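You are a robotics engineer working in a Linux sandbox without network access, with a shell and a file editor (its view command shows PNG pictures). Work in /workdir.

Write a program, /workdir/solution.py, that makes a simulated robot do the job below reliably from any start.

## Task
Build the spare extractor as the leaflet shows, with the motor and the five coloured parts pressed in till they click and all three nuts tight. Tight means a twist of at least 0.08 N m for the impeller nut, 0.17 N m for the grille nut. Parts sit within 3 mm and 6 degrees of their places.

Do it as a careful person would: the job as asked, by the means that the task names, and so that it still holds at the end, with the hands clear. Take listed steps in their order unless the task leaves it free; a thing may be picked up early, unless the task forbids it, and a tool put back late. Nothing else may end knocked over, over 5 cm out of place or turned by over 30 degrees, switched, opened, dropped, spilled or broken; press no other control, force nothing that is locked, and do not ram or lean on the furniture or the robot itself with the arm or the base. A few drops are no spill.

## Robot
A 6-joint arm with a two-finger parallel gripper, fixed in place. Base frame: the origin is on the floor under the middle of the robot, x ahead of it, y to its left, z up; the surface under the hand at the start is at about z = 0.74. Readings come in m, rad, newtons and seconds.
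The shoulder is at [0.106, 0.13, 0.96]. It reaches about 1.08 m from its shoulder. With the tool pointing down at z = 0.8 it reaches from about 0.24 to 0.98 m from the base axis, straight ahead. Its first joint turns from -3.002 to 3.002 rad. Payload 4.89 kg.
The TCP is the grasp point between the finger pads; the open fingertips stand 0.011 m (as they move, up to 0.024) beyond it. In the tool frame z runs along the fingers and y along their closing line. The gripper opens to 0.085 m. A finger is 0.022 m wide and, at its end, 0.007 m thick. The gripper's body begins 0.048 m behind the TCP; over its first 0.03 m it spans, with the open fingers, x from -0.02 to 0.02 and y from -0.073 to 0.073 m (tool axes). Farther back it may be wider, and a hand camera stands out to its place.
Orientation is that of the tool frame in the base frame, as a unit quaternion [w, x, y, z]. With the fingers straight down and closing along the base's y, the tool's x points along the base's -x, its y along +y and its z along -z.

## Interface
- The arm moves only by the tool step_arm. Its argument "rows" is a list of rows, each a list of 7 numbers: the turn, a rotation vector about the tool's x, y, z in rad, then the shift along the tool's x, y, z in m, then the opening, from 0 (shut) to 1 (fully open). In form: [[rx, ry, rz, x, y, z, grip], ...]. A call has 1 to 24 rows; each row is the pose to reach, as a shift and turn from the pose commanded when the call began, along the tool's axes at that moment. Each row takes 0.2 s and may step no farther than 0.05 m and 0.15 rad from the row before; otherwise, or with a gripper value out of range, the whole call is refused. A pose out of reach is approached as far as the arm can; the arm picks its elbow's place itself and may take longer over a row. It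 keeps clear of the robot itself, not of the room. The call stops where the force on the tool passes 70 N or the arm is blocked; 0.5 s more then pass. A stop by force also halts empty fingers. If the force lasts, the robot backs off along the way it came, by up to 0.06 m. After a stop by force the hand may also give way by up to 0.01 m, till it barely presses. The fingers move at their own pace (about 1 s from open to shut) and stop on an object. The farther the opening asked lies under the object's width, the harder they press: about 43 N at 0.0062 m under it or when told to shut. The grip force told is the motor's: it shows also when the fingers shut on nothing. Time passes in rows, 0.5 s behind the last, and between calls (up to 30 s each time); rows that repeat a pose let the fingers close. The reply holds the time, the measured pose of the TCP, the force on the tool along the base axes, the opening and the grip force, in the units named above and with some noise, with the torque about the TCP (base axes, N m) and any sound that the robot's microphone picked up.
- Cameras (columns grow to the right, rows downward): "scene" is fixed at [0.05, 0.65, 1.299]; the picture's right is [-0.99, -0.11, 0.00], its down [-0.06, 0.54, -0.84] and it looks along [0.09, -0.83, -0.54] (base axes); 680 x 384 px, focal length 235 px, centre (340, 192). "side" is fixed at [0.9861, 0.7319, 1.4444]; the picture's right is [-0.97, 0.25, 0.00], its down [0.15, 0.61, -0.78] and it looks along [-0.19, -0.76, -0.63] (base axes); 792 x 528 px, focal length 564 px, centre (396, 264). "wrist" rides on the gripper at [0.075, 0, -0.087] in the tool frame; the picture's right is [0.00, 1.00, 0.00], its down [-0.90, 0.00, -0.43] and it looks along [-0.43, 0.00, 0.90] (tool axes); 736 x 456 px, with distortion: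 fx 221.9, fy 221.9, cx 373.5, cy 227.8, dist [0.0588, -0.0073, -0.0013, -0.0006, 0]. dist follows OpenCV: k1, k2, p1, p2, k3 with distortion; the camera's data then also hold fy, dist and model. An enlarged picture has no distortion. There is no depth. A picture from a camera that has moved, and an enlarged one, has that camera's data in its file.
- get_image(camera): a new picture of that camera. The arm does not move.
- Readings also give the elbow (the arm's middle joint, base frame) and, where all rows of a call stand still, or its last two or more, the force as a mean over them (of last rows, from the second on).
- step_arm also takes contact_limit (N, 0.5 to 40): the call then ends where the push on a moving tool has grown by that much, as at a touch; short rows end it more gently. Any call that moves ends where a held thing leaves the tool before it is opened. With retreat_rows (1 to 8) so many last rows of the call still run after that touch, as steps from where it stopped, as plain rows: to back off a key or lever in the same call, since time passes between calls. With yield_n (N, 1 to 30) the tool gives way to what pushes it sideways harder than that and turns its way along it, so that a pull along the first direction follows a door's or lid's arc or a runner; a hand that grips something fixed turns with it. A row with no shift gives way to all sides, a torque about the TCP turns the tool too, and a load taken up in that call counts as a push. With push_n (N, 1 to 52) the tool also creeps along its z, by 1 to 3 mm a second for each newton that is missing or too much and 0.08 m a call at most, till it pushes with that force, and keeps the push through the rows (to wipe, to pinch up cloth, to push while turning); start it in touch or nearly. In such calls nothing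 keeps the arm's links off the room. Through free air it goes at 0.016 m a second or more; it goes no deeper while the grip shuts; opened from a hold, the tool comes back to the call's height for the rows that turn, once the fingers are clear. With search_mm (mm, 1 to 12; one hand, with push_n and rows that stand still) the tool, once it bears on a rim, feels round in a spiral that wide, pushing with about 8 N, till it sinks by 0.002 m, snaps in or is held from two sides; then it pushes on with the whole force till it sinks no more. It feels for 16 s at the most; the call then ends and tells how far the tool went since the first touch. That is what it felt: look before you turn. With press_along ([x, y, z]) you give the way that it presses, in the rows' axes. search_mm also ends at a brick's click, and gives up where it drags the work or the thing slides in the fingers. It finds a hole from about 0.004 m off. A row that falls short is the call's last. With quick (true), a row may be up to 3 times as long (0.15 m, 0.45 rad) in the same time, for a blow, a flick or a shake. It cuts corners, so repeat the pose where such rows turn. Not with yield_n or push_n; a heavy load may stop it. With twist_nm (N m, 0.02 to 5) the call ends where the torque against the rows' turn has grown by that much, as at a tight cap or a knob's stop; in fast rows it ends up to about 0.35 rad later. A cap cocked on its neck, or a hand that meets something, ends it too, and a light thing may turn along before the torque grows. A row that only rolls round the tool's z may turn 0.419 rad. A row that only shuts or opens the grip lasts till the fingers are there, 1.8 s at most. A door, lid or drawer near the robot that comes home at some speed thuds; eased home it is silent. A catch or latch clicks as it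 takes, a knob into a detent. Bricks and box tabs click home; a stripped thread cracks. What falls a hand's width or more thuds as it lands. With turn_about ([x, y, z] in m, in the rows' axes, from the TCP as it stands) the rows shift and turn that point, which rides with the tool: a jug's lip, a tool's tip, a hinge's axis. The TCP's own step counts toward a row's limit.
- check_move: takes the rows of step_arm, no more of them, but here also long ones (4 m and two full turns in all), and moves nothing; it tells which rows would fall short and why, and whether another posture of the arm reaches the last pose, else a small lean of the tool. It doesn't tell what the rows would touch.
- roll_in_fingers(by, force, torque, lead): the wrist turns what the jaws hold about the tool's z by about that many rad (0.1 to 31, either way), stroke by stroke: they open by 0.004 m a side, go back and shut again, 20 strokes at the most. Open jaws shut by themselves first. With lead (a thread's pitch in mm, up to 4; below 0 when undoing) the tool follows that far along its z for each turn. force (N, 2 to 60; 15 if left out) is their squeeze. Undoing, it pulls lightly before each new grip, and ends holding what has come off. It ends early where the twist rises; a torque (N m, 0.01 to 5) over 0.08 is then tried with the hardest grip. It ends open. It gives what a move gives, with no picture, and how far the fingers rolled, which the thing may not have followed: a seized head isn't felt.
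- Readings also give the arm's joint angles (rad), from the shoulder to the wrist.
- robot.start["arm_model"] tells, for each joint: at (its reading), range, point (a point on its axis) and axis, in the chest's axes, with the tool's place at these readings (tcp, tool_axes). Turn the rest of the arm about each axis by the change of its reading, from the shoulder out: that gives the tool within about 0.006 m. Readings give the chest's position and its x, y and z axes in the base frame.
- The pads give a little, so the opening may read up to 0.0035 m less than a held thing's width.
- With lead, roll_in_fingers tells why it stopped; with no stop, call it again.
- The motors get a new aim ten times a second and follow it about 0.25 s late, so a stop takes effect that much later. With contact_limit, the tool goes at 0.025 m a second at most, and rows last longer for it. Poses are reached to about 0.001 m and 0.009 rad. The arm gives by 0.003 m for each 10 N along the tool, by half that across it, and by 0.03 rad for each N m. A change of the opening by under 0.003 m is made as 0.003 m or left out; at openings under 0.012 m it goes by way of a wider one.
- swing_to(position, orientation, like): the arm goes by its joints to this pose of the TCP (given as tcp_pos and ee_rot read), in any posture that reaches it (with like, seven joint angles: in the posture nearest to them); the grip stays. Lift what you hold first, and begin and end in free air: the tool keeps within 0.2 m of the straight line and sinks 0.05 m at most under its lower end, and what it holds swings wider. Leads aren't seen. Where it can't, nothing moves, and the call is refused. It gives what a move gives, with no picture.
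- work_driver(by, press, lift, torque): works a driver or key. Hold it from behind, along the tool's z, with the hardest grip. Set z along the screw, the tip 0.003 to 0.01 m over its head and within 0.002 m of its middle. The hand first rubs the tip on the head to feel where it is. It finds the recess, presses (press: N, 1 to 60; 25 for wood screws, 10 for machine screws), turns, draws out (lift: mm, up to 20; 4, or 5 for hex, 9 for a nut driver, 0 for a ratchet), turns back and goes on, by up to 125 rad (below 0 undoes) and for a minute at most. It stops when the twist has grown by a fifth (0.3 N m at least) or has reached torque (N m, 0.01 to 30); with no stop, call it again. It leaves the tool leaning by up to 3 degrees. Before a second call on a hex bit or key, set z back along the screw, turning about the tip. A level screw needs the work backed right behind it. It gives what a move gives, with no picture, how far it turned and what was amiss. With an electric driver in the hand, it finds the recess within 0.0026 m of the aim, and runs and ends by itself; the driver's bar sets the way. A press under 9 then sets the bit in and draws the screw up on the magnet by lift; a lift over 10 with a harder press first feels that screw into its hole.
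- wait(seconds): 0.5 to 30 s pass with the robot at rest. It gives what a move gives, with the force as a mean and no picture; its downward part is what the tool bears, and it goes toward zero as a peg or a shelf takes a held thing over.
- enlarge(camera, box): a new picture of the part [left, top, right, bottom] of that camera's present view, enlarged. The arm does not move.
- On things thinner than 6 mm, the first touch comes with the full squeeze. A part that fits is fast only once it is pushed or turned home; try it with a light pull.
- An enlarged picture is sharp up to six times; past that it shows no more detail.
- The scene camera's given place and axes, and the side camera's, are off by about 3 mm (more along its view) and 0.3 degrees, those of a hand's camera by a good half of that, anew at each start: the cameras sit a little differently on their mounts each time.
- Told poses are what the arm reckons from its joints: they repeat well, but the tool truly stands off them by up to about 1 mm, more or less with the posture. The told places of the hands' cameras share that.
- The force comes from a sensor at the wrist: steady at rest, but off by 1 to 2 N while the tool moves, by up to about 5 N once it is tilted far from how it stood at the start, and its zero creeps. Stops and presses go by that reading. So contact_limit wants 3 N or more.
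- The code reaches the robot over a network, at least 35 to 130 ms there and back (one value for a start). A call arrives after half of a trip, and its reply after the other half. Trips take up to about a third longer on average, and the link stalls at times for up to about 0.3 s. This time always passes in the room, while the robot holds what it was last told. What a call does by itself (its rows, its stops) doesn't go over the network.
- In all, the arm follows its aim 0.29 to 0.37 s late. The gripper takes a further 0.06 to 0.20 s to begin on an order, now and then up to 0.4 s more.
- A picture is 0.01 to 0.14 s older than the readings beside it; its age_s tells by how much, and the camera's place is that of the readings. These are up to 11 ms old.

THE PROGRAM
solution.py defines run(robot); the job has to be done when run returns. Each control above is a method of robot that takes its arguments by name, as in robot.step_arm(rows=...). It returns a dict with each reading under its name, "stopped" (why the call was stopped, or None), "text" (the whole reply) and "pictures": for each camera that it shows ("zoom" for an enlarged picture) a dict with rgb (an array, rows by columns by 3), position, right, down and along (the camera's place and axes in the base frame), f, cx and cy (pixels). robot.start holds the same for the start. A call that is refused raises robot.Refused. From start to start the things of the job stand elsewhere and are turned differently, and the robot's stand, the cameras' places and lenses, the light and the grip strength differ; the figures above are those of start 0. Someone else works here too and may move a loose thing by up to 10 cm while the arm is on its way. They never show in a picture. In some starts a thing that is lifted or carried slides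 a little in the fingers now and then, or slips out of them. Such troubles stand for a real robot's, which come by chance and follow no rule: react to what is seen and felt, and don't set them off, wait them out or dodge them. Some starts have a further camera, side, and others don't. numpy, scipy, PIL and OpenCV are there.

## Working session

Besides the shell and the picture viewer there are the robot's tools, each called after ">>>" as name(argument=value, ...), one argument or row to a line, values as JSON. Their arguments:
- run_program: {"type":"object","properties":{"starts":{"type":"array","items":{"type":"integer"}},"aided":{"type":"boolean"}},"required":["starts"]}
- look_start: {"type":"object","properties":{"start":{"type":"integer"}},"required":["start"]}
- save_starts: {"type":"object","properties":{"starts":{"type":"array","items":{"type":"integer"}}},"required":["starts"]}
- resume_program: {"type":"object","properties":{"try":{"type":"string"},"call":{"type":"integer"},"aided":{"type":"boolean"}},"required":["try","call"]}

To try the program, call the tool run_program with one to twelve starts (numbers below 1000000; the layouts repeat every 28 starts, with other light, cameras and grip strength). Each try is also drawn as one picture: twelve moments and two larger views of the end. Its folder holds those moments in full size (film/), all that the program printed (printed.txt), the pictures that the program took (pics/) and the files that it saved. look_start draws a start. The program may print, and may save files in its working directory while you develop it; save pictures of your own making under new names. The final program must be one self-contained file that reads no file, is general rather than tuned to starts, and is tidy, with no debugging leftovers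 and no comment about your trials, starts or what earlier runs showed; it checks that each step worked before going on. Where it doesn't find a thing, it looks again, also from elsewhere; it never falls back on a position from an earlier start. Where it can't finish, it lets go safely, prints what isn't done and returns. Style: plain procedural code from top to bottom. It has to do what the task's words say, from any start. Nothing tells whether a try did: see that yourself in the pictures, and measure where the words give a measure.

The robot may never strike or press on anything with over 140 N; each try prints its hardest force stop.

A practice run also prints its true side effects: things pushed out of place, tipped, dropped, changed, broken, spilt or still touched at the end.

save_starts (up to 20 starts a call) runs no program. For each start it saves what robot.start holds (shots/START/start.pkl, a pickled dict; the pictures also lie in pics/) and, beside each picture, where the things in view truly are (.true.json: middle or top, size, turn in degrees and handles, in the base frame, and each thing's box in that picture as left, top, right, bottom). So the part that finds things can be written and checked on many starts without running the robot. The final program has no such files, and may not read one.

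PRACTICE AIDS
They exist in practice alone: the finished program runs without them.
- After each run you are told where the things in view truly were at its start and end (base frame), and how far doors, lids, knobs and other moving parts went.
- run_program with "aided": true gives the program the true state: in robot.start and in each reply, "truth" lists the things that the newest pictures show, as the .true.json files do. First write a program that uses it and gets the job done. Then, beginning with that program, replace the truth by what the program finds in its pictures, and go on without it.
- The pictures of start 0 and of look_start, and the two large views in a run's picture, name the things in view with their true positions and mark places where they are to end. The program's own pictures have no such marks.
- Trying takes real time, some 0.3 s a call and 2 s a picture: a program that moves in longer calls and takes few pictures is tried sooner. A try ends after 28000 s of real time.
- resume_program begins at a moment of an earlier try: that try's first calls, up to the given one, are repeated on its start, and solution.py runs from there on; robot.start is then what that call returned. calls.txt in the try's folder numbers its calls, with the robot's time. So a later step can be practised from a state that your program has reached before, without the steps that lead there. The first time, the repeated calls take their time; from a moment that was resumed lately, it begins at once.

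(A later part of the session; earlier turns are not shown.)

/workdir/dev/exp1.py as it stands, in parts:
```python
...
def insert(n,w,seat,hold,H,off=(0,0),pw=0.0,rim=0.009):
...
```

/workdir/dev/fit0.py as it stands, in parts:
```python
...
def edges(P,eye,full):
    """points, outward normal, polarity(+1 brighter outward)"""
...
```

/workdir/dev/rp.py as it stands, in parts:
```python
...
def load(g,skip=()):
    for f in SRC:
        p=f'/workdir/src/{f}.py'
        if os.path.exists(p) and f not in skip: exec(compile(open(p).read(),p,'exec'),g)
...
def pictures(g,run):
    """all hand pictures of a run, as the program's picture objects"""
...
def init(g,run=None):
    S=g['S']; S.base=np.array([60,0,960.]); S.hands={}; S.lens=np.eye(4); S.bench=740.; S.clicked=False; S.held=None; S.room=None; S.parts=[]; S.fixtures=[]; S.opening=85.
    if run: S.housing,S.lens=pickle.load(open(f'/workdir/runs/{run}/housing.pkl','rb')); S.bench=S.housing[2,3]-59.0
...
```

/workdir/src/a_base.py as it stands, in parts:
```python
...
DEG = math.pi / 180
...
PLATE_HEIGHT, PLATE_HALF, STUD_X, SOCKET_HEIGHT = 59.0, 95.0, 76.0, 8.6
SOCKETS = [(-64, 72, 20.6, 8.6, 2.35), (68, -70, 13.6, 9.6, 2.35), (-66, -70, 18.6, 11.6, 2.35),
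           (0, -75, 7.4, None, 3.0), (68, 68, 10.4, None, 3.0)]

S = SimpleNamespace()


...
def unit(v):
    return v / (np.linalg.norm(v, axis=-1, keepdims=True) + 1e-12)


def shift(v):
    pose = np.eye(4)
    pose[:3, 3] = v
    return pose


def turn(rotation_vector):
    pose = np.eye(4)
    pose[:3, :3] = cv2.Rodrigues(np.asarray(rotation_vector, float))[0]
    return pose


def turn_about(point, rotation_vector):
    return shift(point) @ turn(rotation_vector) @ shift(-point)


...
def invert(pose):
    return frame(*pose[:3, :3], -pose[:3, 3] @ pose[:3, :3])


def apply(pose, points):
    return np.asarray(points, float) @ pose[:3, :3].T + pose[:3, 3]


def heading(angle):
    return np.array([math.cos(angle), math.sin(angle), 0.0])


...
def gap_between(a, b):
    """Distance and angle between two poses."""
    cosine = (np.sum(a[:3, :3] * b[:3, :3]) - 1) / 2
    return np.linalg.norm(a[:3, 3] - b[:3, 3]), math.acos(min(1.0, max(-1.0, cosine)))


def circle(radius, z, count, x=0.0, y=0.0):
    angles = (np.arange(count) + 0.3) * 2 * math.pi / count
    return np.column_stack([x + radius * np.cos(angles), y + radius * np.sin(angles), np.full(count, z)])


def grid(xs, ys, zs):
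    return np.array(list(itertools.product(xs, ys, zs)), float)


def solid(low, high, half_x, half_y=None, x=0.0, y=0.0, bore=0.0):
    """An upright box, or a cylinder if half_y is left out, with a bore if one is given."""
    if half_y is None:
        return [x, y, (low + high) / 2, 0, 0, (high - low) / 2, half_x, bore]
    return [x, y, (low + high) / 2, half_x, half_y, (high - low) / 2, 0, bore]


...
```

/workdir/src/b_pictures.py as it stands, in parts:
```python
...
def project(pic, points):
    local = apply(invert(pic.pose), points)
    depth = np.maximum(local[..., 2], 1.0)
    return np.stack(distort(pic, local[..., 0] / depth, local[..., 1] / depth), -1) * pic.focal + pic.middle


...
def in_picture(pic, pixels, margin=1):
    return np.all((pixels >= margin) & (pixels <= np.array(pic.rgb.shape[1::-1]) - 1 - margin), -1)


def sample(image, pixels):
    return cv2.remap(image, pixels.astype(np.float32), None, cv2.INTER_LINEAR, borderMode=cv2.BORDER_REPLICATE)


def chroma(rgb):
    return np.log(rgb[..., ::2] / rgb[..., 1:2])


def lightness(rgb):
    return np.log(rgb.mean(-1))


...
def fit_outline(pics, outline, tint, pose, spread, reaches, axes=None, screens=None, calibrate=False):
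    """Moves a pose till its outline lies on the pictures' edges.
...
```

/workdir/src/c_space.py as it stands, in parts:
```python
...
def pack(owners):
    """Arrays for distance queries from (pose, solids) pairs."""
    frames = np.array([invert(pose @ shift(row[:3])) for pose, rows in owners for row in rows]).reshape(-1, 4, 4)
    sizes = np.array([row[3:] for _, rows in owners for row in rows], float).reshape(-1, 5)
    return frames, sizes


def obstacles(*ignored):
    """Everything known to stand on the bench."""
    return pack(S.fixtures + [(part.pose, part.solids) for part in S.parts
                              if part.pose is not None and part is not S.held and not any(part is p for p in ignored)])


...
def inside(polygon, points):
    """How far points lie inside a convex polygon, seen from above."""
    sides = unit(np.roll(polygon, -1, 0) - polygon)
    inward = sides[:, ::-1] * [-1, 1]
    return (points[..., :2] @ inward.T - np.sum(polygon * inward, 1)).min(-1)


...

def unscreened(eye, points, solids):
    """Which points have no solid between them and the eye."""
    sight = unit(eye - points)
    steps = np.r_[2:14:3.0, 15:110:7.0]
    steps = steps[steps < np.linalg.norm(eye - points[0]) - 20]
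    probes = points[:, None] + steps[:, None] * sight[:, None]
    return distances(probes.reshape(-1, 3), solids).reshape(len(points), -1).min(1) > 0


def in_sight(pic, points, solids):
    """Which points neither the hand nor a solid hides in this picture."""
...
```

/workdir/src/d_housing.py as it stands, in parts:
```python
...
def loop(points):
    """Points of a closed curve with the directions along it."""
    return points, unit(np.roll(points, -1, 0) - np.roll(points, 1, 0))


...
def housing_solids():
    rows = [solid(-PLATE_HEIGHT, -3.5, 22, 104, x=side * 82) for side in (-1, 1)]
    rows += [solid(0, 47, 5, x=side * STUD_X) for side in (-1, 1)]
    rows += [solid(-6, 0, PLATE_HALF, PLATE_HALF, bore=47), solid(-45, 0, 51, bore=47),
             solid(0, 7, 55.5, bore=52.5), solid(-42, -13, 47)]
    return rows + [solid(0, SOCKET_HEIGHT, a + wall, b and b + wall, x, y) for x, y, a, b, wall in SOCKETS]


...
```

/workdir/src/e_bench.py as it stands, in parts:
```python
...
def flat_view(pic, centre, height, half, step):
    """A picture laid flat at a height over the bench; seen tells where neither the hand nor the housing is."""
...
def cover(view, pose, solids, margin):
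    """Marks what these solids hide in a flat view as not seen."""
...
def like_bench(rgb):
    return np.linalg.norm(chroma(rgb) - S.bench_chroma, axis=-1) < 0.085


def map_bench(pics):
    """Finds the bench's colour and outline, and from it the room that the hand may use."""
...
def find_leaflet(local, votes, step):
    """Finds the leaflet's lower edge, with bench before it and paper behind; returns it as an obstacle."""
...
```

View /workdir/dev/a.png

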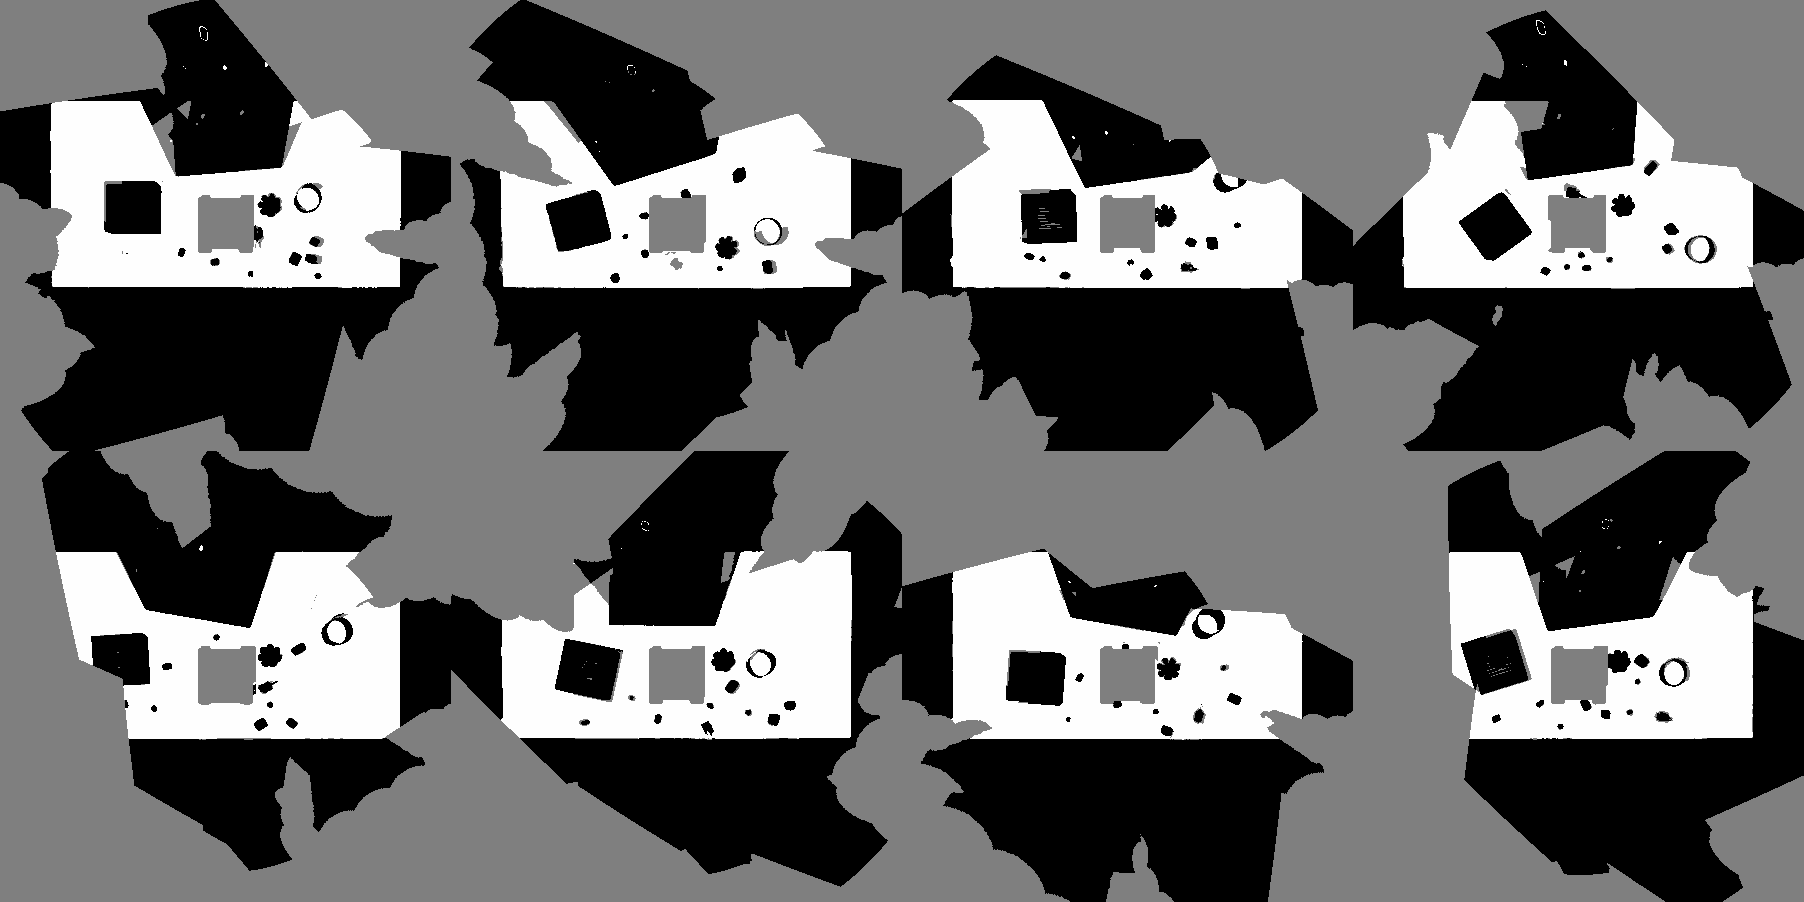

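```bash
cd /workdir; cat > src/f_parts.py <<'E'


# ---------------------------------------------------------------- the parts

def lathe(*profile):
    return np.vstack([circle(radius, z, 48) for radius, z in profile])


def block(half_x, half_y, height, edge):
    """Corners of a box with rounded edges."""
    corners = grid((edge - half_x, half_x - edge), (edge - half_y, half_y - edge), (edge, height - edge))
    return (corners[:, None] + edge * unit(grid(*[(-1, 0, 1)] * 3))).reshape(-1, 3)


def skin_of(solids, inset=0.0):
    """Points on the surface of these solids, or a little under it."""
    points = []
    for x, y, z, half_x, half_y, half_z, radius, bore in solids:
        levels = np.linspace(z - half_z + inset, z + half_z - inset, int(half_z / 6) + 2)
        if radius:
            points += [circle(max(radius - inset, (radius + bore) / 2), level, 8 + int(radius / 2), x, y) for level in levels]
        else:
            lines = [np.linspace(inset - half, half - inset, min(int(half / 7) + 2, 14)) for half in (half_x, half_y)]
            face = grid(lines[0], lines[1], levels)
            rim = (abs(face[:, 0]) > half_x - inset - 0.1) | (abs(face[:, 1]) > half_y - inset - 0.1)
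            points.append(face[rim] + [x, y, 0])
    return np.vstack(points)


def new_part(name, look, hulls, solids, handles, seats, entry, **more):
    """A part, with its origin in the middle of its foot and z upwards as it is built in.

    look names its colour; hulls are convex pieces of its outline and rims circles (radius, z, x) on its upper faces.
    A handle is (point, closing axis or None across a round body, width, how far the fingertips reach below the point).
    seats are where its foot may end, in the housing's frame; entry is how far above the seat it meets the rim.
    rests are the other ways in which it can lie on the bench; ends says what tells its top from its foot.
    """
    skin = skin_of(solids)
    part = SimpleNamespace(name=name, look=look, hulls=hulls, solids=solids, handles=handles, seats=seats, entry=entry,
                           skin=skin, core=skin_of(solids, 2.0), middle=Z * skin[:, 2].max() / 2, rims=[], rests=[],
                           round=True, ends=None, clicks=False, torque=None,
                           pose=None, found=False, top_known=False, seat=None, in_hand=None)
    part.radius = np.linalg.norm(skin - part.middle, axis=1).max()
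    vars(part).update(more)
    return part


def box_part(name, look, socket):
    x, y, half_x, half_y = *socket[:2], socket[2] - 0.6, socket[3] - 0.6
    handles = [(Z * z, axis, 2 * half, 7) for axis, half in ((Y, half_y), (X, half_x)) for z in (7, 13.5, 20, 23)]
    return new_part(name, look, [block(half_x, half_y, 27, 1.0)], [solid(0, 27, half_x, half_y)],
                    handles + [(13.5 * Z, Z, 27, 7)], [(x, y, 0)], SOCKET_HEIGHT,
                    rests=[X, Y], round=False, ends="label", clicks=True)


def can_part(name, look, socket):
    r = socket[2] - 0.4
    handles = [(Z * z, None, 2 * r, 7) for z in (7, 13.5, 20, 23)] + [(13.5 * Z, Z, 27, 7)]
    return new_part(name, look, [lathe((r - 1.5, 0), (r, 1.5), (r, 25), (r - 2, 27))], [solid(0, 27, r)],
                    handles, [(*socket[:2], 0)], SOCKET_HEIGHT, rests=[X], ends="chamfer", clicks=True)


def nut_part(name, look, r, height, seats, entry, torque):
    return new_part(name, look, [lathe((r - 1, 0), (r, 1), (r, height - 1), (r - 1, height))], [solid(0, height, r)],
                    [(Z * 8, None, 2 * r, 5.5)], seats, entry, rims=[(3, height, 0)], rests=[X], torque=torque)


def parts_in_order():
    """The loose parts, in the leaflet's order."""
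    motor = new_part("motor", "metal", [lathe((18, 0), (20, 2), (20, 43), (19, 44)), lathe((3, 46), (3, 71), (2.4, 80))],
                     [solid(0, 44, 20), solid(44, 80, 3)],
                     [(Z * z, None, 40, 9) for z in (12, 22, 28, 38)] + [(Z * 58, None, 6, 7)],
                     [(0, 0, -39)], 26, rests=[X], clicks=True)
    ring = new_part("inlet ring", "grey", [lathe((52, 0), (52, 28))], [solid(0, 28, 52, bore=49)],
                    [(50.5 * heading(a) + 22 * Z, heading(a), 4.5, 8) for a in np.arange(0, 360, 30) * DEG],
                    [(0, 0, 0)], 7, rims=[(52, 28, 0), (49, 28, 0)])
    impeller = new_part("impeller", "teal", [lathe((18, 12), (18, 24))], [solid(0, 24.5, 18), solid(1, 12.5, 43)],
                        [(Z * 21, None, 36, 6)], [(0, 0, 7)], 34, rims=[(17.7, 24.5, 0), (3.3, 24.5, 0)],
                        core=circle(12, 24, 12))
    grille = new_part("grille", "white", [block(95, 95, 32, 0.5)], [solid(0, 32, 95, 95), solid(32, 53, 24)],
                      [(Z * 44, None, 48, 9)], [(0, 0, 0)], 18, round=False,
                      rims=[(3.5, 32, -STUD_X), (3.5, 32, STUD_X)])
    studs = [(-STUD_X, 0, 32), (STUD_X, 0, 32)]
    return [box_part("terminal block", "orange", SOCKETS[0]), box_part("humidity sensor", "green", SOCKETS[1]),
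            box_part("timer", "blue", SOCKETS[2]), can_part("pilot lamp", "red", SOCKETS[3]),
            can_part("capacitor", "yellow", SOCKETS[4]), motor, ring, impeller,
            nut_part("impeller nut", "black", 13, 13, [(0, 0, 32)], 9, 0.13), grille,
            nut_part("first grille nut", "shiny", 12, 14, studs, 15, 0.24),
            nut_part("second grille nut", "shiny", 12, 14, studs, 15, 0.24)]


def resting(part, rotation, place):
    """The pose of a part that rests on the bench, turned so, with its middle over this place."""
    pose = rotation.copy()
    pose[:3, 3] = 0
    lowest = min(apply(pose, np.vstack([*part.hulls, part.skin]))[:, 2])
    middle = apply(pose, part.middle)
    pose[:3, 3] = [place[0] - middle[0], place[1] - middle[1], S.bench - lowest]
    return pose


def middle_of(part):
    return apply(part.pose, part.middle)


def end_for_end(part, pose):
    return pose @ turn_about(part.middle, X * math.pi)
E
cat > /tmp/t6.py <<'E'
import sys; sys.path.insert(0,'/workdir/dev'); from rp import *; load(globals()); from truth import things
np.set_printoptions(precision=2,suppress=True,linewidth=200)
NAMES={'terminal block':0,'humidity sensor':1,'timer module':2,'pilot lamp':3,'motor capacitor':4,'fan motor':5,'inlet ring':6,'fan impeller':7,'impeller nut':8,'fan grille':9,'grille nut':10}
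import collections; D=collections.defaultdict(list)
for s in (1,3,4,9,10,16,22,24):
    run=f'017_start{s}'; init(globals(),run); P=pictures(globals(),run)
    W=[p for p in P if p.kind=='wrist']; map_bench(W[1:6]); parts=parts_in_order()
    for pic in W[2:]:
        v=flat_view(pic,pic.pose[:3,3],0,400,4); m=(v.seen>0)&like_bench(v.rgb); l0=np.median(lightness(v.rgb[m])); 
        D['bench'].append(np.c_[chroma(v.rgb)-S.bench_chroma and 0] if 0 else np.c_[(chroma(v.rgb)-S.bench_chroma)[m],lightness(v.rgb[m])-l0][::40])
        for t in pic.truth:
            if t['name'] not in NAMES: continue
            p=parts[NAMES[t['name']]]; c=np.array(t['centre'])*1000
            if np.linalg.norm(c-pic.pose[:3,3])>420: continue
            R=turn(Z*t['yaw']*DEG)@turn(X*t['tilt']*DEG); pose=resting(p,R,c); pts=apply(pose,p.core)
            ok=in_picture(pic,project(pic,pts),3)&in_sight(pic,pts,pack([(S.housing,housing_solids())]))
            if ok.mean()<.9: continue
            rgb=sample(pic.rgb,project(pic,pts[ok])[None])[0]
            D[t['name']].append(np.c_[chroma(rgb)-S.bench_chroma,lightness(rgb)-l0])
im=np.full((700,1500,3),255,np.uint8)
cols={'bench':(200,200,200),'terminal block':(0,128,255),'humidity sensor':(0,180,0),'timer module':(255,0,0),'pilot lamp':(0,0,255),'motor capacitor':(0,220,220),'fan motor':(255,0,255),'inlet ring':(128,0,128),'fan impeller':(160,160,0),'impeller nut':(0,0,0),'fan grille':(100,200,255),'grille nut':(0,90,0)}
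for k in cols:
    a=np.vstack(D[k]); print(k,len(D[k]),np.percentile(a,[5,25,50,75,95],axis=0).T.round(2).tolist())
    for u,w,l in a[::max(1,len(a)//600)]:
        cv2.circle(im,(int(280+u*260),int(200-w*260)),1,cols[k],-1)
        if k in ('bench','fan motor','inlet ring','impeller nut','fan grille','grille nut'): cv2.circle(im,(int(950+(u-w)*800),int(250-l*220)),1,cols[k],-1)
cv2.imwrite('/workdir/dev/a.png',im)
E
python /tmp/t6.py
```

```text
bench 75 [[-0.03, -0.02, -0.01, 0.0, 0.02], [-0.01, -0.0, 0.0, 0.01, 0.02], [-0.3, -0.1, -0.0, 0.1, 0.25]]
terminal block 16 [[0.41, 0.59, 0.67, 0.72, 0.75], [-1.05, -0.96, -0.77, -0.58, -0.28], [-0.51, -0.12, 0.02, 0.13, 0.29]]
humidity sensor 22 [[-0.57, -0.5, -0.44, -0.37, -0.26], [-0.61, -0.56, -0.52, -0.46, -0.3], [-0.76, -0.38, -0.17, -0.08, 0.06]]
timer module 18 [[-0.41, -0.34, -0.28, -0.18, -0.11], [0.27, 0.33, 0.39, 0.43, 0.47], [-0.78, -0.38, -0.14, 0.0, 0.21]]
pilot lamp 21 [[0.51, 0.96, 1.13, 1.29, 1.4], [-0.26, -0.2, -0.15, -0.11, -0.01], [-0.68, -0.45, -0.28, -0.15, 0.05]]
motor capacitor 23 [[0.16, 0.23, 0.26, 0.28, 0.3], [-1.15, -1.06, -0.92, -0.76, -0.56], [-0.45, -0.04, 0.16, 0.31, 0.45]]
fan motor 18 [[-0.01, 0.01, 0.09, 0.13, 0.16], [-0.16, -0.1, -0.06, -0.0, 0.01], [-0.74, -0.28, -0.06, 0.13, 0.64]]
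inlet ring 7 [[0.05, 0.07, 0.09, 0.1, 0.12], [-0.1, -0.08, -0.06, -0.05, -0.03], [-0.71, -0.4, -0.19, 0.02, 0.18]]
fan impeller 14 [[-0.76, -0.73, -0.69, -0.65, -0.32], [-0.08, -0.06, -0.06, -0.05, -0.05], [-0.25, -0.2, -0.13, -0.1, 0.24]]
impeller nut 15 [[0.02, 0.07, 0.1, 0.13, 0.15], [-0.12, -0.09, -0.07, -0.04, -0.0], [-1.16, -0.91, -0.77, -0.45, -0.21]]
fan grille 1 [[0.13, 0.13, 0.14, 0.14, 0.15], [-0.15, -0.14, -0.13, -0.12, -0.11], [0.22, 0.33, 0.45, 0.47, 0.49]]
grille nut 51 [[-0.01, 0.08, 0.11, 0.14, 0.17], [-0.16, -0.1, -0.07, -0.04, 0.01], [-0.5, -0.18, 0.17, 0.59, 0.8]]
```

View /workdir/dev/a.png

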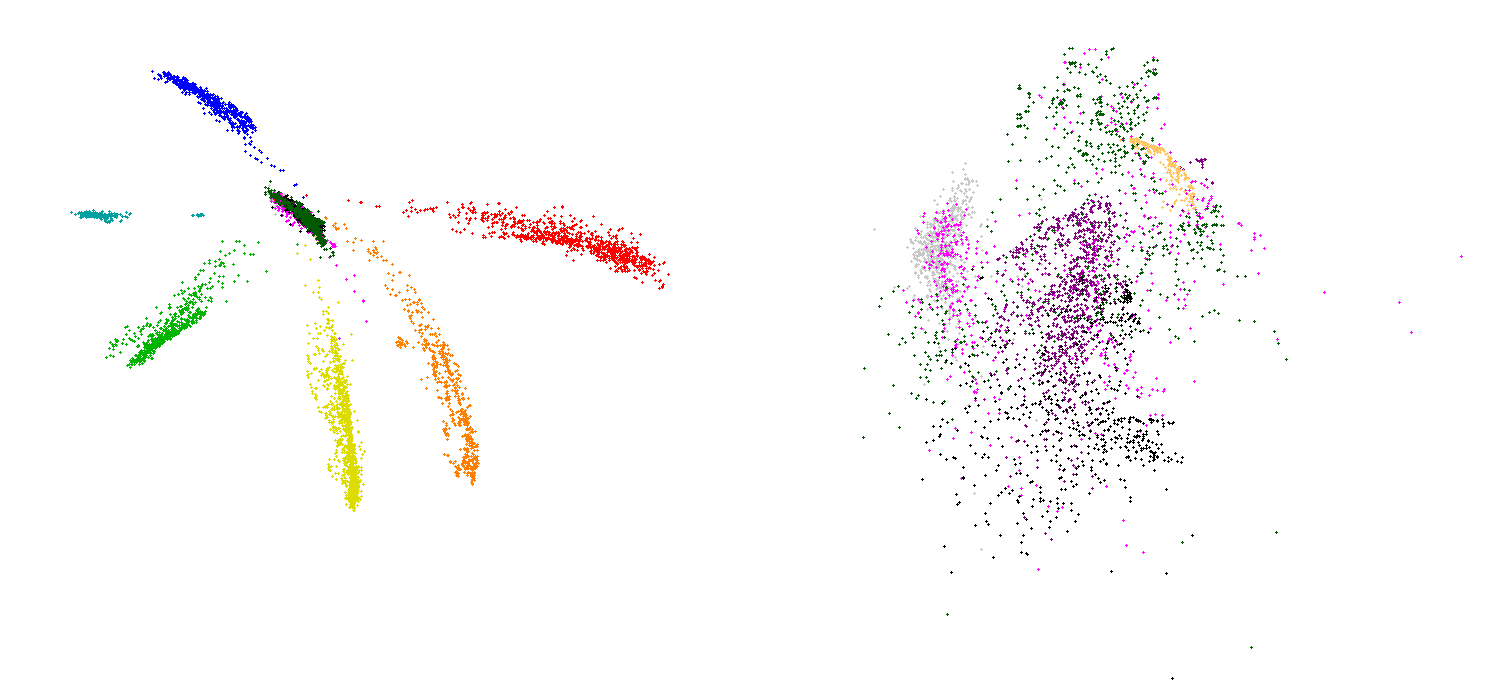

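```bash
cd /workdir; cat > /tmp/t7.py <<'E'
import sys; sys.path.insert(0,'/workdir/dev'); from rp import *; load(globals())
ims=[]
for s in (1,3,4,9,22,24):
    run=f'017_start{s}'; init(globals(),run); P=pictures(globals(),run)
    Zs=[p for p in P if p.kind=='zoom'][9:]
    row=[cv2.resize(cv2.imread(p.file)[:,100:-100],(260,222),interpolation=cv2.INTER_AREA) for p in Zs][:6]
    while len(row)<6: row.append(row[0]*0)
    ims.append(np.hstack(row))
print(cv2.imread(Zs[0].file).shape)
cv2.imwrite('/workdir/dev/a.png',np.vstack(ims))
E
python /tmp/t7.py
```

```text
(454, 736, 3)
```

View /workdir/dev/a.png

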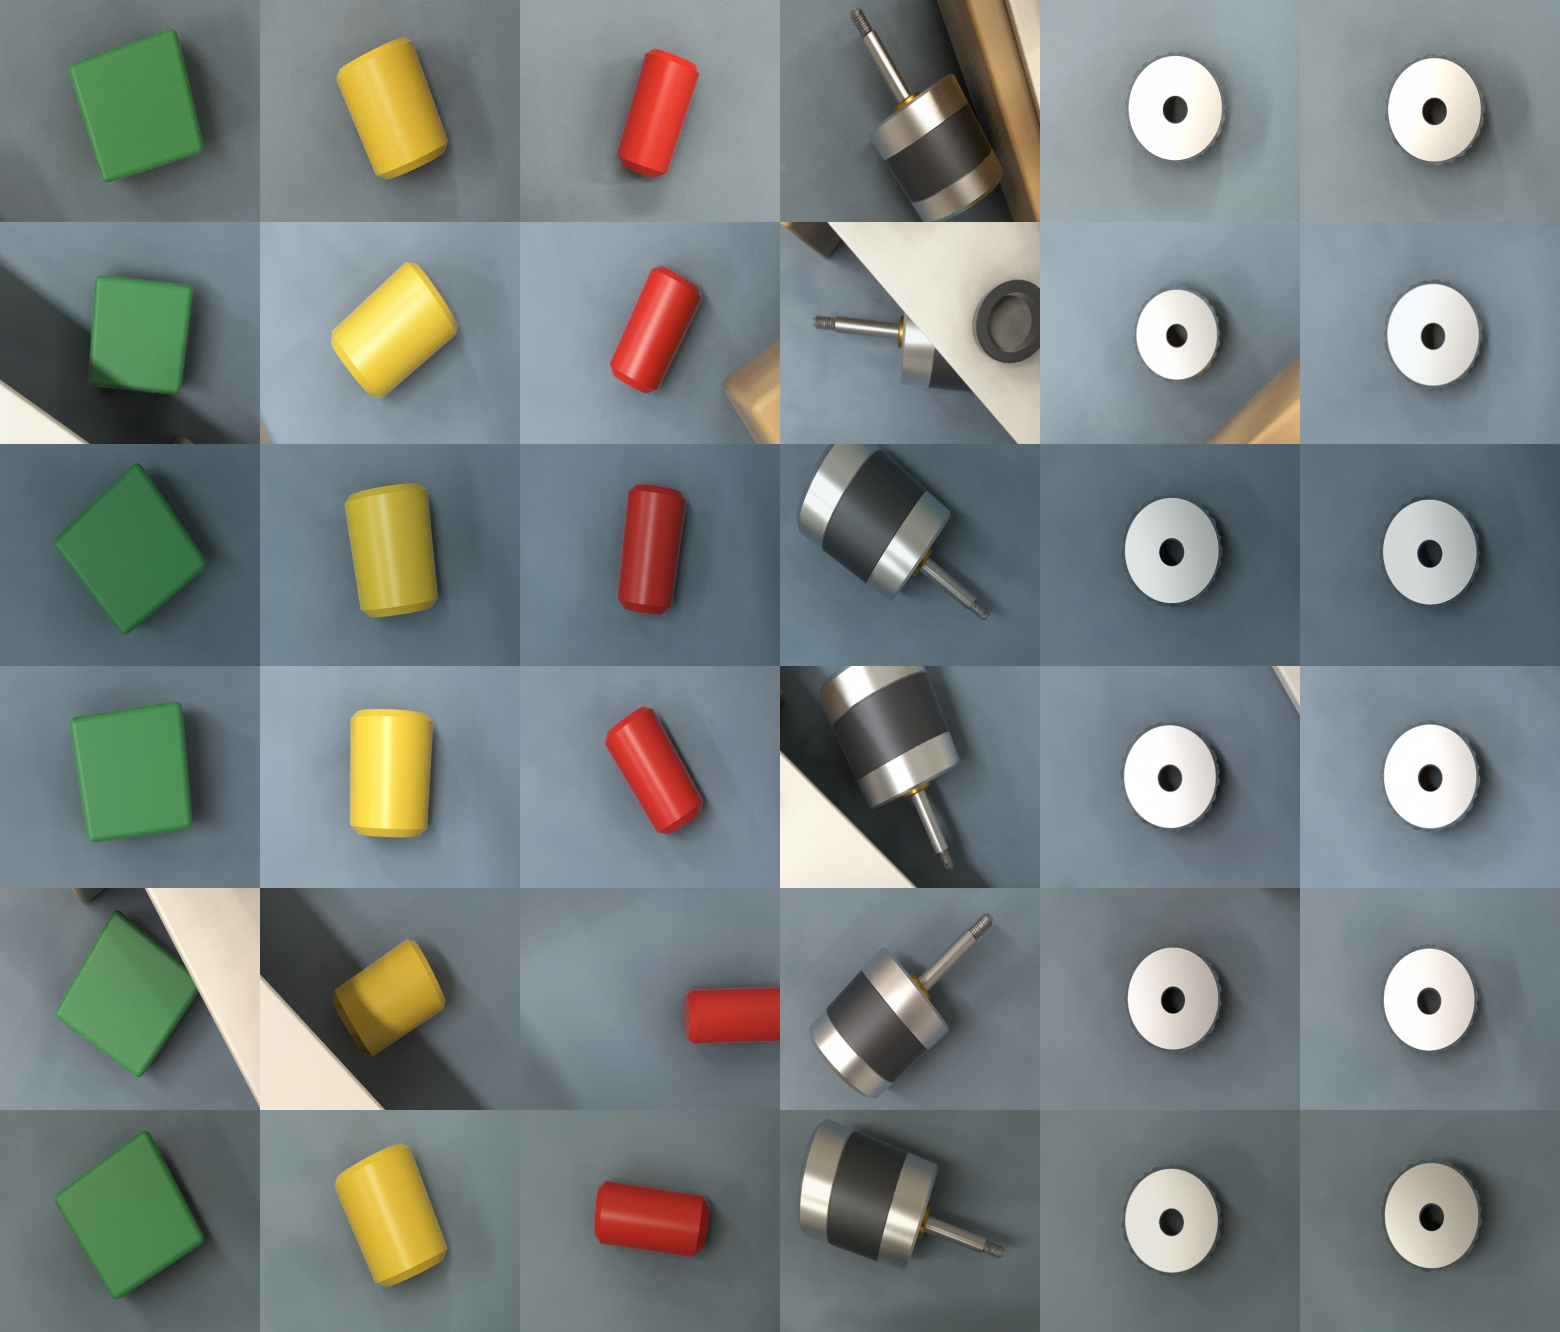

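```bash
cd /workdir; python - <<'E'
import re
p='src/f_parts.py'; s=open(p).read()
s=s.replace('''    look names its colour; hulls are convex pieces of its outline and rims circles (radius, z, x) on its upper faces.
''','''    look names its colour; hulls are convex pieces of its outline; rims are circles (radius, z, x) on its upper
    faces and bands circles (radius, z) round its side; core are points that must show its colour.
''')
s=s.replace('rims=[], rests=[],\n','rims=[], bands=[],\n                           rests=[], ').replace('rests=[],                            round','rests=[], round')
s=s.replace('top_known=False, seat=None','top_known=False, grain=np.inf, seat=None')
s=s.replace('''    return new_part(name, look, [lathe((r - 1, 0), (r, 1), (r, height - 1), (r - 1, height))], [solid(0, height, r)],
                    [(Z * 8, None, 2 * r, 5.5)], seats, entry, rims=[(3, height, 0)], rests=[X], torque=torque)''',
'''    return new_part(name, look, [], [solid(0, height, r)], [(Z * 8, None, 2 * r, 5.5)], seats, entry,
                    rims=[(r - 1, height, 0), (3, height, 0)], core=circle(r - 4.5, height, 12), rests=[X], torque=torque)''')
s=s.replace('26, rests=[X], clicks=True)','26, bands=[(20, 12), (20, 33)], rests=[X], clicks=True)')
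s=s.replace('''"teal", [lathe((18, 12), (18, 24))], [solid''','''"teal", [], [solid''')
s=s.replace('rims=[(17.7, 24.5, 0), (3.3, 24.5, 0)]','rims=[(17.7, 24.5, 0), (3.3, 24.5, 0), (42.5, 7, 0)]')
open(p,'w').write(s)
p='src/a_base.py'; s=open(p).read()
s=s.replace('''
S = SimpleNamespace()''','''
# Logarithms of red and of blue over green, less those of the bench.
TINTS = {"red": (1.15, -0.15), "orange": (0.67, -0.8), "yellow": (0.26, -0.95), "green": (-0.44, -0.52),
         "teal": (-0.69, -0.06), "blue": (-0.28, 0.39)}

S = SimpleNamespace()''')
open(p,'w').write(s)
E
cat > src/g_see.py <<'E'


# ---------------------------------------------------------------- seeing the parts

def ramp(value, zero, one):
    return np.clip((value - zero) / (one - zero), 0, 1)


def resembles(pic, rgb, look):
    """How much these colours of a picture look like a part's, from 0 to 1."""
    tint = chroma(rgb) - S.bench_chroma
    strength = np.linalg.norm(tint, axis=-1)
    if look in TINTS:
        wanted = np.array(TINTS[look])
        return ramp(strength / np.linalg.norm(wanted), 0.4, 0.6) * ramp(unit(tint) @ unit(wanted), 0.95, 0.978)
    coarse = pic.rgb[::8, ::8]
    bench = coarse[like_bench(coarse)]
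    light = lightness(rgb) - np.median(lightness(bench if len(bench) > 20 else coarse))
    pale = ramp(strength, 0.45, 0.35)
    plain = pale * ramp(tint @ [0.72, -0.69], 0.04, 0.09)
    return {"white": plain * ramp(light, 0.0, 0.2),
            "grey": plain * ramp(light, 0.55, 0.35),
            "black": plain * ramp(light, -0.1, -0.35),
            "shiny": np.maximum(plain * ramp(light, -0.35, -0.1), pale * ramp(light, 0.4, 0.55)),
            "metal": np.maximum(plain, pale * ramp(abs(light), 0.4, 0.7))}[look]


def silhouette(pic, pose, hull, spacing):
    """Points along the outline of a convex body, anticlockwise as seen, with the directions along it."""
    local = apply(invert(pic.pose) @ pose, hull)
    flat = local[:, :2] / np.maximum(local[:, 2:], 1)
    corners = hull[cv2.convexHull(flat.astype(np.float32), clockwise=True, returnPoints=False)[:, 0]]
    sides = np.roll(corners, -1, 0) - corners
    sight = unit(corners - apply(invert(pose), pic.pose[:3, 3]))
    ends = np.cumsum(np.linalg.norm(np.cross(sides, sight), axis=1))
    along = np.arange(spacing / 2, ends[-1], spacing)
    index = np.searchsorted(ends, along)
    rest = (ends[index] - along) / np.diff(ends, prepend=0)[index]
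    return corners[index] + (1 - rest[:, None]) * sides[index], unit(sides[index])


def part_outline(part, pic, pose):
    """The edges of a part that face the camera."""
    eye = apply(invert(pose), pic.pose[:3, 3])
    spacing = max(part.radius / 22, 0.8 * np.linalg.norm(eye) / pic.focal[0])
    curves = [silhouette(pic, pose, hull, spacing) for hull in part.hulls]
    for radius, z, x in part.rims:
        points, tangents = loop(circle(radius, z, int(np.clip(6 * radius / spacing, 16, 60)), x))
        curves.append((points, tangents) if eye[2] > z else (points[:0], tangents[:0]))
    for radius, z in part.bands:
        points, tangents = loop(circle(radius, z, 60))
        facing = np.sum(unit(points * [1, 1, 0]) * unit(eye - points), 1) > 0.3
        curves.append((points[facing], tangents[facing]))
    if part.look == "white":
        curves.append(slats(eye))
    points, tangents = (np.vstack(v) for v in zip(*curves))
    if len(part.solids) > 1 and len(points):
        clear = unscreened(eye, points, pack([(np.eye(4), part.solids)]), -1.0)
        points, tangents = points[clear], tangents[clear]
    return points, tangents


def slats(eye):
    return np.zeros((0, 3)), np.zeros((0, 3))


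def likeness(part, pic, pose, screens):
    """How much a part at this pose has its colour in a picture, and what share of it is in sight."""
    points = apply(pose, part.core)
    pixels = project(pic, points)
    seen = in_picture(pic, pixels, 2) & in_sight(pic, points, screens)
    if not seen.any():
        return 0.0, 0.0
    return resembles(pic, sample(pic.rgb, pixels[None, seen])[0], part.look).mean(), seen.mean()


def grain_of(pic, point):
    """The size of a pixel at this point."""
    return np.linalg.norm(point - pic.pose[:3, 3]) / pic.focal[0]


def fit_part(part, pic, pose, reaches, screens, spread=(10, 10, 0, 0, 0, 0.4), axes=None):
    tint = TINTS.get(part.look) if part.hulls else None
    fit = fit_outline([pic], lambda p, at: part_outline(part, p, at), tint, pose, spread, reaches, axes, screens)
    fit.likeness, fit.seen = likeness(part, pic, fit.pose, screens)
    fit.quality = fit.support * fit.likeness
    return fit


def best_fit(part, pic, place, screens):
    """The way of resting near this place that fits a picture best."""
    step = 15 if not part.round else 30
    full = 360 if part.rims or part.bands else 180
    poses = [turn(Z * yaw * DEG) for yaw in range(0, 1 if part.round else 180, step)]
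    poses += [turn(Z * yaw * DEG) @ turn(axis * math.pi / 2) for axis in part.rests for yaw in range(0, full, step)]
    scale = max(3.0, part.radius / 5)
    fits = []
    for rotation in poses:
        pose = resting(part, rotation, place)
        middle = apply(pose, np.mean(part.core, 0))
        sight = place - pic.pose[:3, 3]
        pose = shift(pic.pose[:3, 3] + sight * (middle[2] - pic.pose[2, 3]) / sight[2] - middle) @ pose
        fits.append(fit_part(part, pic, pose, (2 * scale, scale), screens))
    fits = sorted(fits, key=lambda fit: -fit.quality)[:6]
    fits = [fit_part(part, pic, fit.pose, (scale, 2, 1), screens) for fit in fits]
    return max(fits, key=lambda fit: fit.quality * min(1, fit.seen + 0.5))


def candidates(part, pic, view):
    """Places in a flat view where a patch of the part's colour and size lies, best first."""
    outer = part.radius + 4
    line = np.arange(-(outer + 10) // view.step, (outer + 10) // view.step + 1) * view.step
    radius = np.hypot(*np.meshgrid(line - line.mean(), line - line.mean()))
    _, _, _, half_x, half_y, _, body, bore = max(part.solids, key=lambda row: row[3] + row[6])
    inner = (radius < (body or min(half_x, half_y)) + 1) & (radius >= bore - 3)
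    around = (radius > outer) & (radius < outer + 10) | (radius < bore - 18)
    seen = view.seen.astype(np.float32)
    match = resembles(pic, view.rgb, part.look).astype(np.float32) * seen
    means = []
    for kernel in (inner, around):
        kernel = (kernel / kernel.sum()).astype(np.float32)
        share = cv2.filter2D(seen, -1, kernel)
        means.append(cv2.filter2D(match, -1, kernel) / np.maximum(share, 0.6))
    score = means[0] - 0.7 * means[1]
    places = []
    while len(places) < 3 and score.max() > 0.25:
        places.append(view.points[np.unravel_index(score.argmax(), score.shape)])
        score[np.linalg.norm(view.points - places[-1], axis=-1) < 1.5 * outer] = 0
    return places


def found_solids(*ignored):
    return obstacles(*ignored, *(part for part in S.parts if not part.found))


def accept(part, pic, fit):
    """Takes a fit as the part's pose; its top stays known if it has hardly moved."""
    if part.pose is not None and part.top_known:
        pose = max((fit.pose, end_for_end(part, fit.pose)) if part.ends else (fit.pose,),
                   key=lambda option: option[:3, 2] @ part.pose[:3, 2])
        part.top_known = (pose[:3, 2] @ part.pose[:3, 2] > 0.9
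                          and np.linalg.norm(apply(pose, part.middle) - middle_of(part)) < 6)
        fit.pose = pose
    part.pose, part.found, part.grain = fit.pose, True, grain_of(pic, fit.pose[:3, 3])


def take_stock(pic):
    """Checks the loose parts that a wide picture shows, and looks in it for those that are missing."""
    loose = [part for part in S.parts if part.seat is None and part is not S.held]
    for part in loose:
        if part.found and grain_of(pic, middle_of(part)) < part.radius / 8:
            screens = found_solids(part)
            if likeness(part, pic, part.pose, screens)[1] > 0.7:
                fit = fit_part(part, pic, part.pose, (4, 2, 1), screens)
                part.found = fit.quality > 0.3
                if part.found and (grain_of(pic, middle_of(part)) < part.grain or gap_between(fit.pose, part.pose)[0] > 4):
                    accept(part, pic, fit)
    missing = sorted((part for part in loose if not part.found), key=lambda part: (part.look not in TINTS, -part.radius))
    if not missing:
        return
    eye = pic.pose[:3, 3]
    view = flat_view(pic, eye, 12, 2 * round(eye[2] - S.bench), 2)
    view.seen &= inside(S.top, view.points) > 5
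    for pose, solids in S.fixtures + [(part.pose, part.solids) for part in S.parts if part.found]:
        cover(view, pose, solids, 2)
    for part in missing:
        screens = found_solids()
        fits = [best_fit(part, pic, place, screens) for place in candidates(part, pic, view)
                if grain_of(pic, place) < part.radius / 5]
        fit = max(fits, key=lambda fit: fit.quality * fit.seen, default=None)
        if fit is not None and fit.quality > 0.4 and fit.seen > 0.45:
            accept(part, pic, fit)
            cover(view, part.pose, part.solids, 2)
E
python - <<'E'
p='/workdir/src/c_space.py'; s=open(p).read()
s=s.replace('def unscreened(eye, points, solids):','def unscreened(eye, points, solids, margin=0.0):').replace('.reshape(len(points), -1).min(1) > 0','.reshape(len(points), -1).min(1) > margin')
open(p,'w').write(s)
E
cat > /tmp/t8.py <<'E'
import sys,time; sys.path.insert(0,'/workdir/dev'); from rp import *; load(globals()); from truth import things
np.set_printoptions(precision=1,suppress=True,linewidth=200)
TN=['terminal block','humidity sensor','timer module','pilot lamp','motor capacitor','fan motor','inlet ring','fan impeller','impeller nut','fan grille','grille nut','grille nut']
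_acc=accept
def accept(part,pic,fit):
    was=part.found; _acc(part,pic,fit); i=[p is part for p in S.parts].index(True)
    T=[t for t in pic.truth if t['name']==TN[i]]
    t=min(T,key=lambda t:np.linalg.norm(np.array(t['centre'])*1000-middle_of(part)),default=None)
    e=np.linalg.norm((np.array(t['centre'])*1000-middle_of(part))[:2]) if t else -1
    up=round(np.degrees(np.arccos(np.clip(part.pose[2,2],-1,1))))
    bad=t is None or e>4 or abs(up-t['tilt'])>10
    if bad or V: print('  ','BAD' if bad else '   ',pic.call,part.name,'re' if was else 'new',f'err {e:.1f} tilt {up} q {fit.quality:.2f} sup {fit.support:.2f} like {fit.likeness:.2f} seen {fit.seen:.2f} grain {part.grain:.1f}')
V=len(sys.argv)>2
for s in eval(sys.argv[1]):
    run=f'017_start{s}'; init(globals(),run); P=pictures(globals(),run)
    W=[p for p in P if p.kind=='wrist']; S.fixtures=[(S.housing,housing_solids())]+find_leaflet(*map_bench(W[1:6])); S.parts=parts_in_order()
    t=time.time()
    for pic in W[1:]:
        before=[p.found for p in S.parts]; take_stock(pic)
        lost=[p.name for p,b in zip(S.parts,before) if b and not p.found]
        if lost: print('   lost',pic.call,lost)
    print(s,'missing',[p.name for p in S.parts if not p.found],round(time.time()-t,1))
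E
python /tmp/t8.py "[1]" v;  python /tmp/t8.py "[3,4,9,10,16,22,24]"
```

```text
       3 impeller new err 2.4 tilt 0 q 0.88 sup 0.88 like 1.00 seen 1.00 grain 2.5
   BAD 3 capacitor new err 3.3 tilt 0 q 0.86 sup 0.87 like 1.00 seen 1.00 grain 2.3
       3 pilot lamp new err 3.7 tilt 90 q 0.78 sup 0.91 like 0.86 seen 1.00 grain 2.5
   BAD 3 grille new err 7.7 tilt 0 q 0.60 sup 0.76 like 0.80 seen 1.00 grain 3.2
       3 inlet ring new err 1.2 tilt 0 q 0.72 sup 0.76 like 0.95 seen 0.51 grain 2.7
   BAD 3 motor new err 23.3 tilt 90 q 0.44 sup 0.50 like 0.87 seen 0.91 grain 2.3
   BAD 3 grille new err 18.3 tilt 0 q 0.53 sup 0.60 like 0.88 seen 0.71 grain 3.0
   BAD 3 motor new err 12.7 tilt 0 q 0.56 sup 0.57 like 0.99 seen 1.00 grain 2.3Traceback (most recent call last):
  File "/tmp/t8.py", line 19, in <module>
    before=[p.found for p in S.parts]; take_stock(pic)
                                       ~~~~~~~~~~^^^^^
  File "/workdir/src/g_see.py", line 168, in take_stock
    fits = [best_fit(part, pic, place, screens) for place in candidates(part, pic, view)
            ~~~~~~~~^^^^^^^^^^^^^^^^^^^^^^^^^^^
  File "/workdir/src/g_see.py", line 103, in best_fit
    fits.append(fit_part(part, pic, pose, (2 * scale, scale), screens))
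                ~~~~~~~~^^^^^^^^^^^^^^^^^^^^^^^^^^^^^^^^^^^^^^^^^^^^^^
  File "/workdir/src/g_see.py", line 84, in fit_part
    fit = fit_outline([pic], lambda p, at: part_outline(part, p, at), tint, pose, spread, reaches, axes, screens)
  File "/workdir/src/b_pictures.py", line 131, in fit_outline
    seen &= in_sight(pic, placed, screens)
            ~~~~~~~~^^^^^^^^^^^^^^^^^^^^^^
  File "/workdir/src/c_space.py", line 76, in in_sight
    return ~np.any(nearer & (miss < 1.2 * hand[:, 3] + 0.3), 1) & unscreened(eye, points, solids)
                                                                  ~~~~~~~~~~^^^^^^^^^^^^^^^^^^^^^
  File "/workdir/src/c_space.py", line 63, in unscreened
    steps = steps[steps < np.linalg.norm(eye - points[0]) - 20]
                                               ~~~~~~^^^
IndexError: index 0 is out of bounds for axis 0 with size 0
Traceback (most recent call last):
  File "/tmp/t8.py", line 19, in <module>
    before=[p.found for p in S.parts]; take_stock(pic)
                                       ~~~~~~~~~~^^^^^
  File "/workdir/src/g_see.py", line 168, in take_stock
    fits = [best_fit(part, pic, place, screens) for place in candidates(part, pic, view)
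            ~~~~~~~~^^^^^^^^^^^^^^^^^^^^^^^^^^^
  File "/workdir/src/g_see.py", line 103, in best_fit
    fits.append(fit_part(part, pic, pose, (2 * scale, scale), screens))
                ~~~~~~~~^^^^^^^^^^^^^^^^^^^^^^^^^^^^^^^^^^^^^^^^^^^^^^
  File "/workdir/src/g_see.py", line 84, in fit_part
    fit = fit_outline([pic], lambda p, at: part_outline(part, p, at), tint, pose, spread, reaches, axes, screens)
  File "/workdir/src/b_pictures.py", line 131, in fit_outline
    seen &= in_sight(pic, placed, screens)
            ~~~~~~~~^^^^^^^^^^^^^^^^^^^^^^
  File "/workdir/src/c_space.py", line 76, in in_sight
    return ~np.any(nearer & (miss < 1.2 * hand[:, 3] + 0.3), 1) & unscreened(eye, points, solids)
                                                                  ~~~~~~~~~~^^^^^^^^^^^^^^^^^^^^^
  File "/workdir/src/c_space.py", line 63, in unscreened
    steps = steps[steps < np.linalg.norm(eye - points[0]) - 20]
                                               ~~~~~~^^^
IndexError: index 0 is out of bounds for axis 0 with size 0
```

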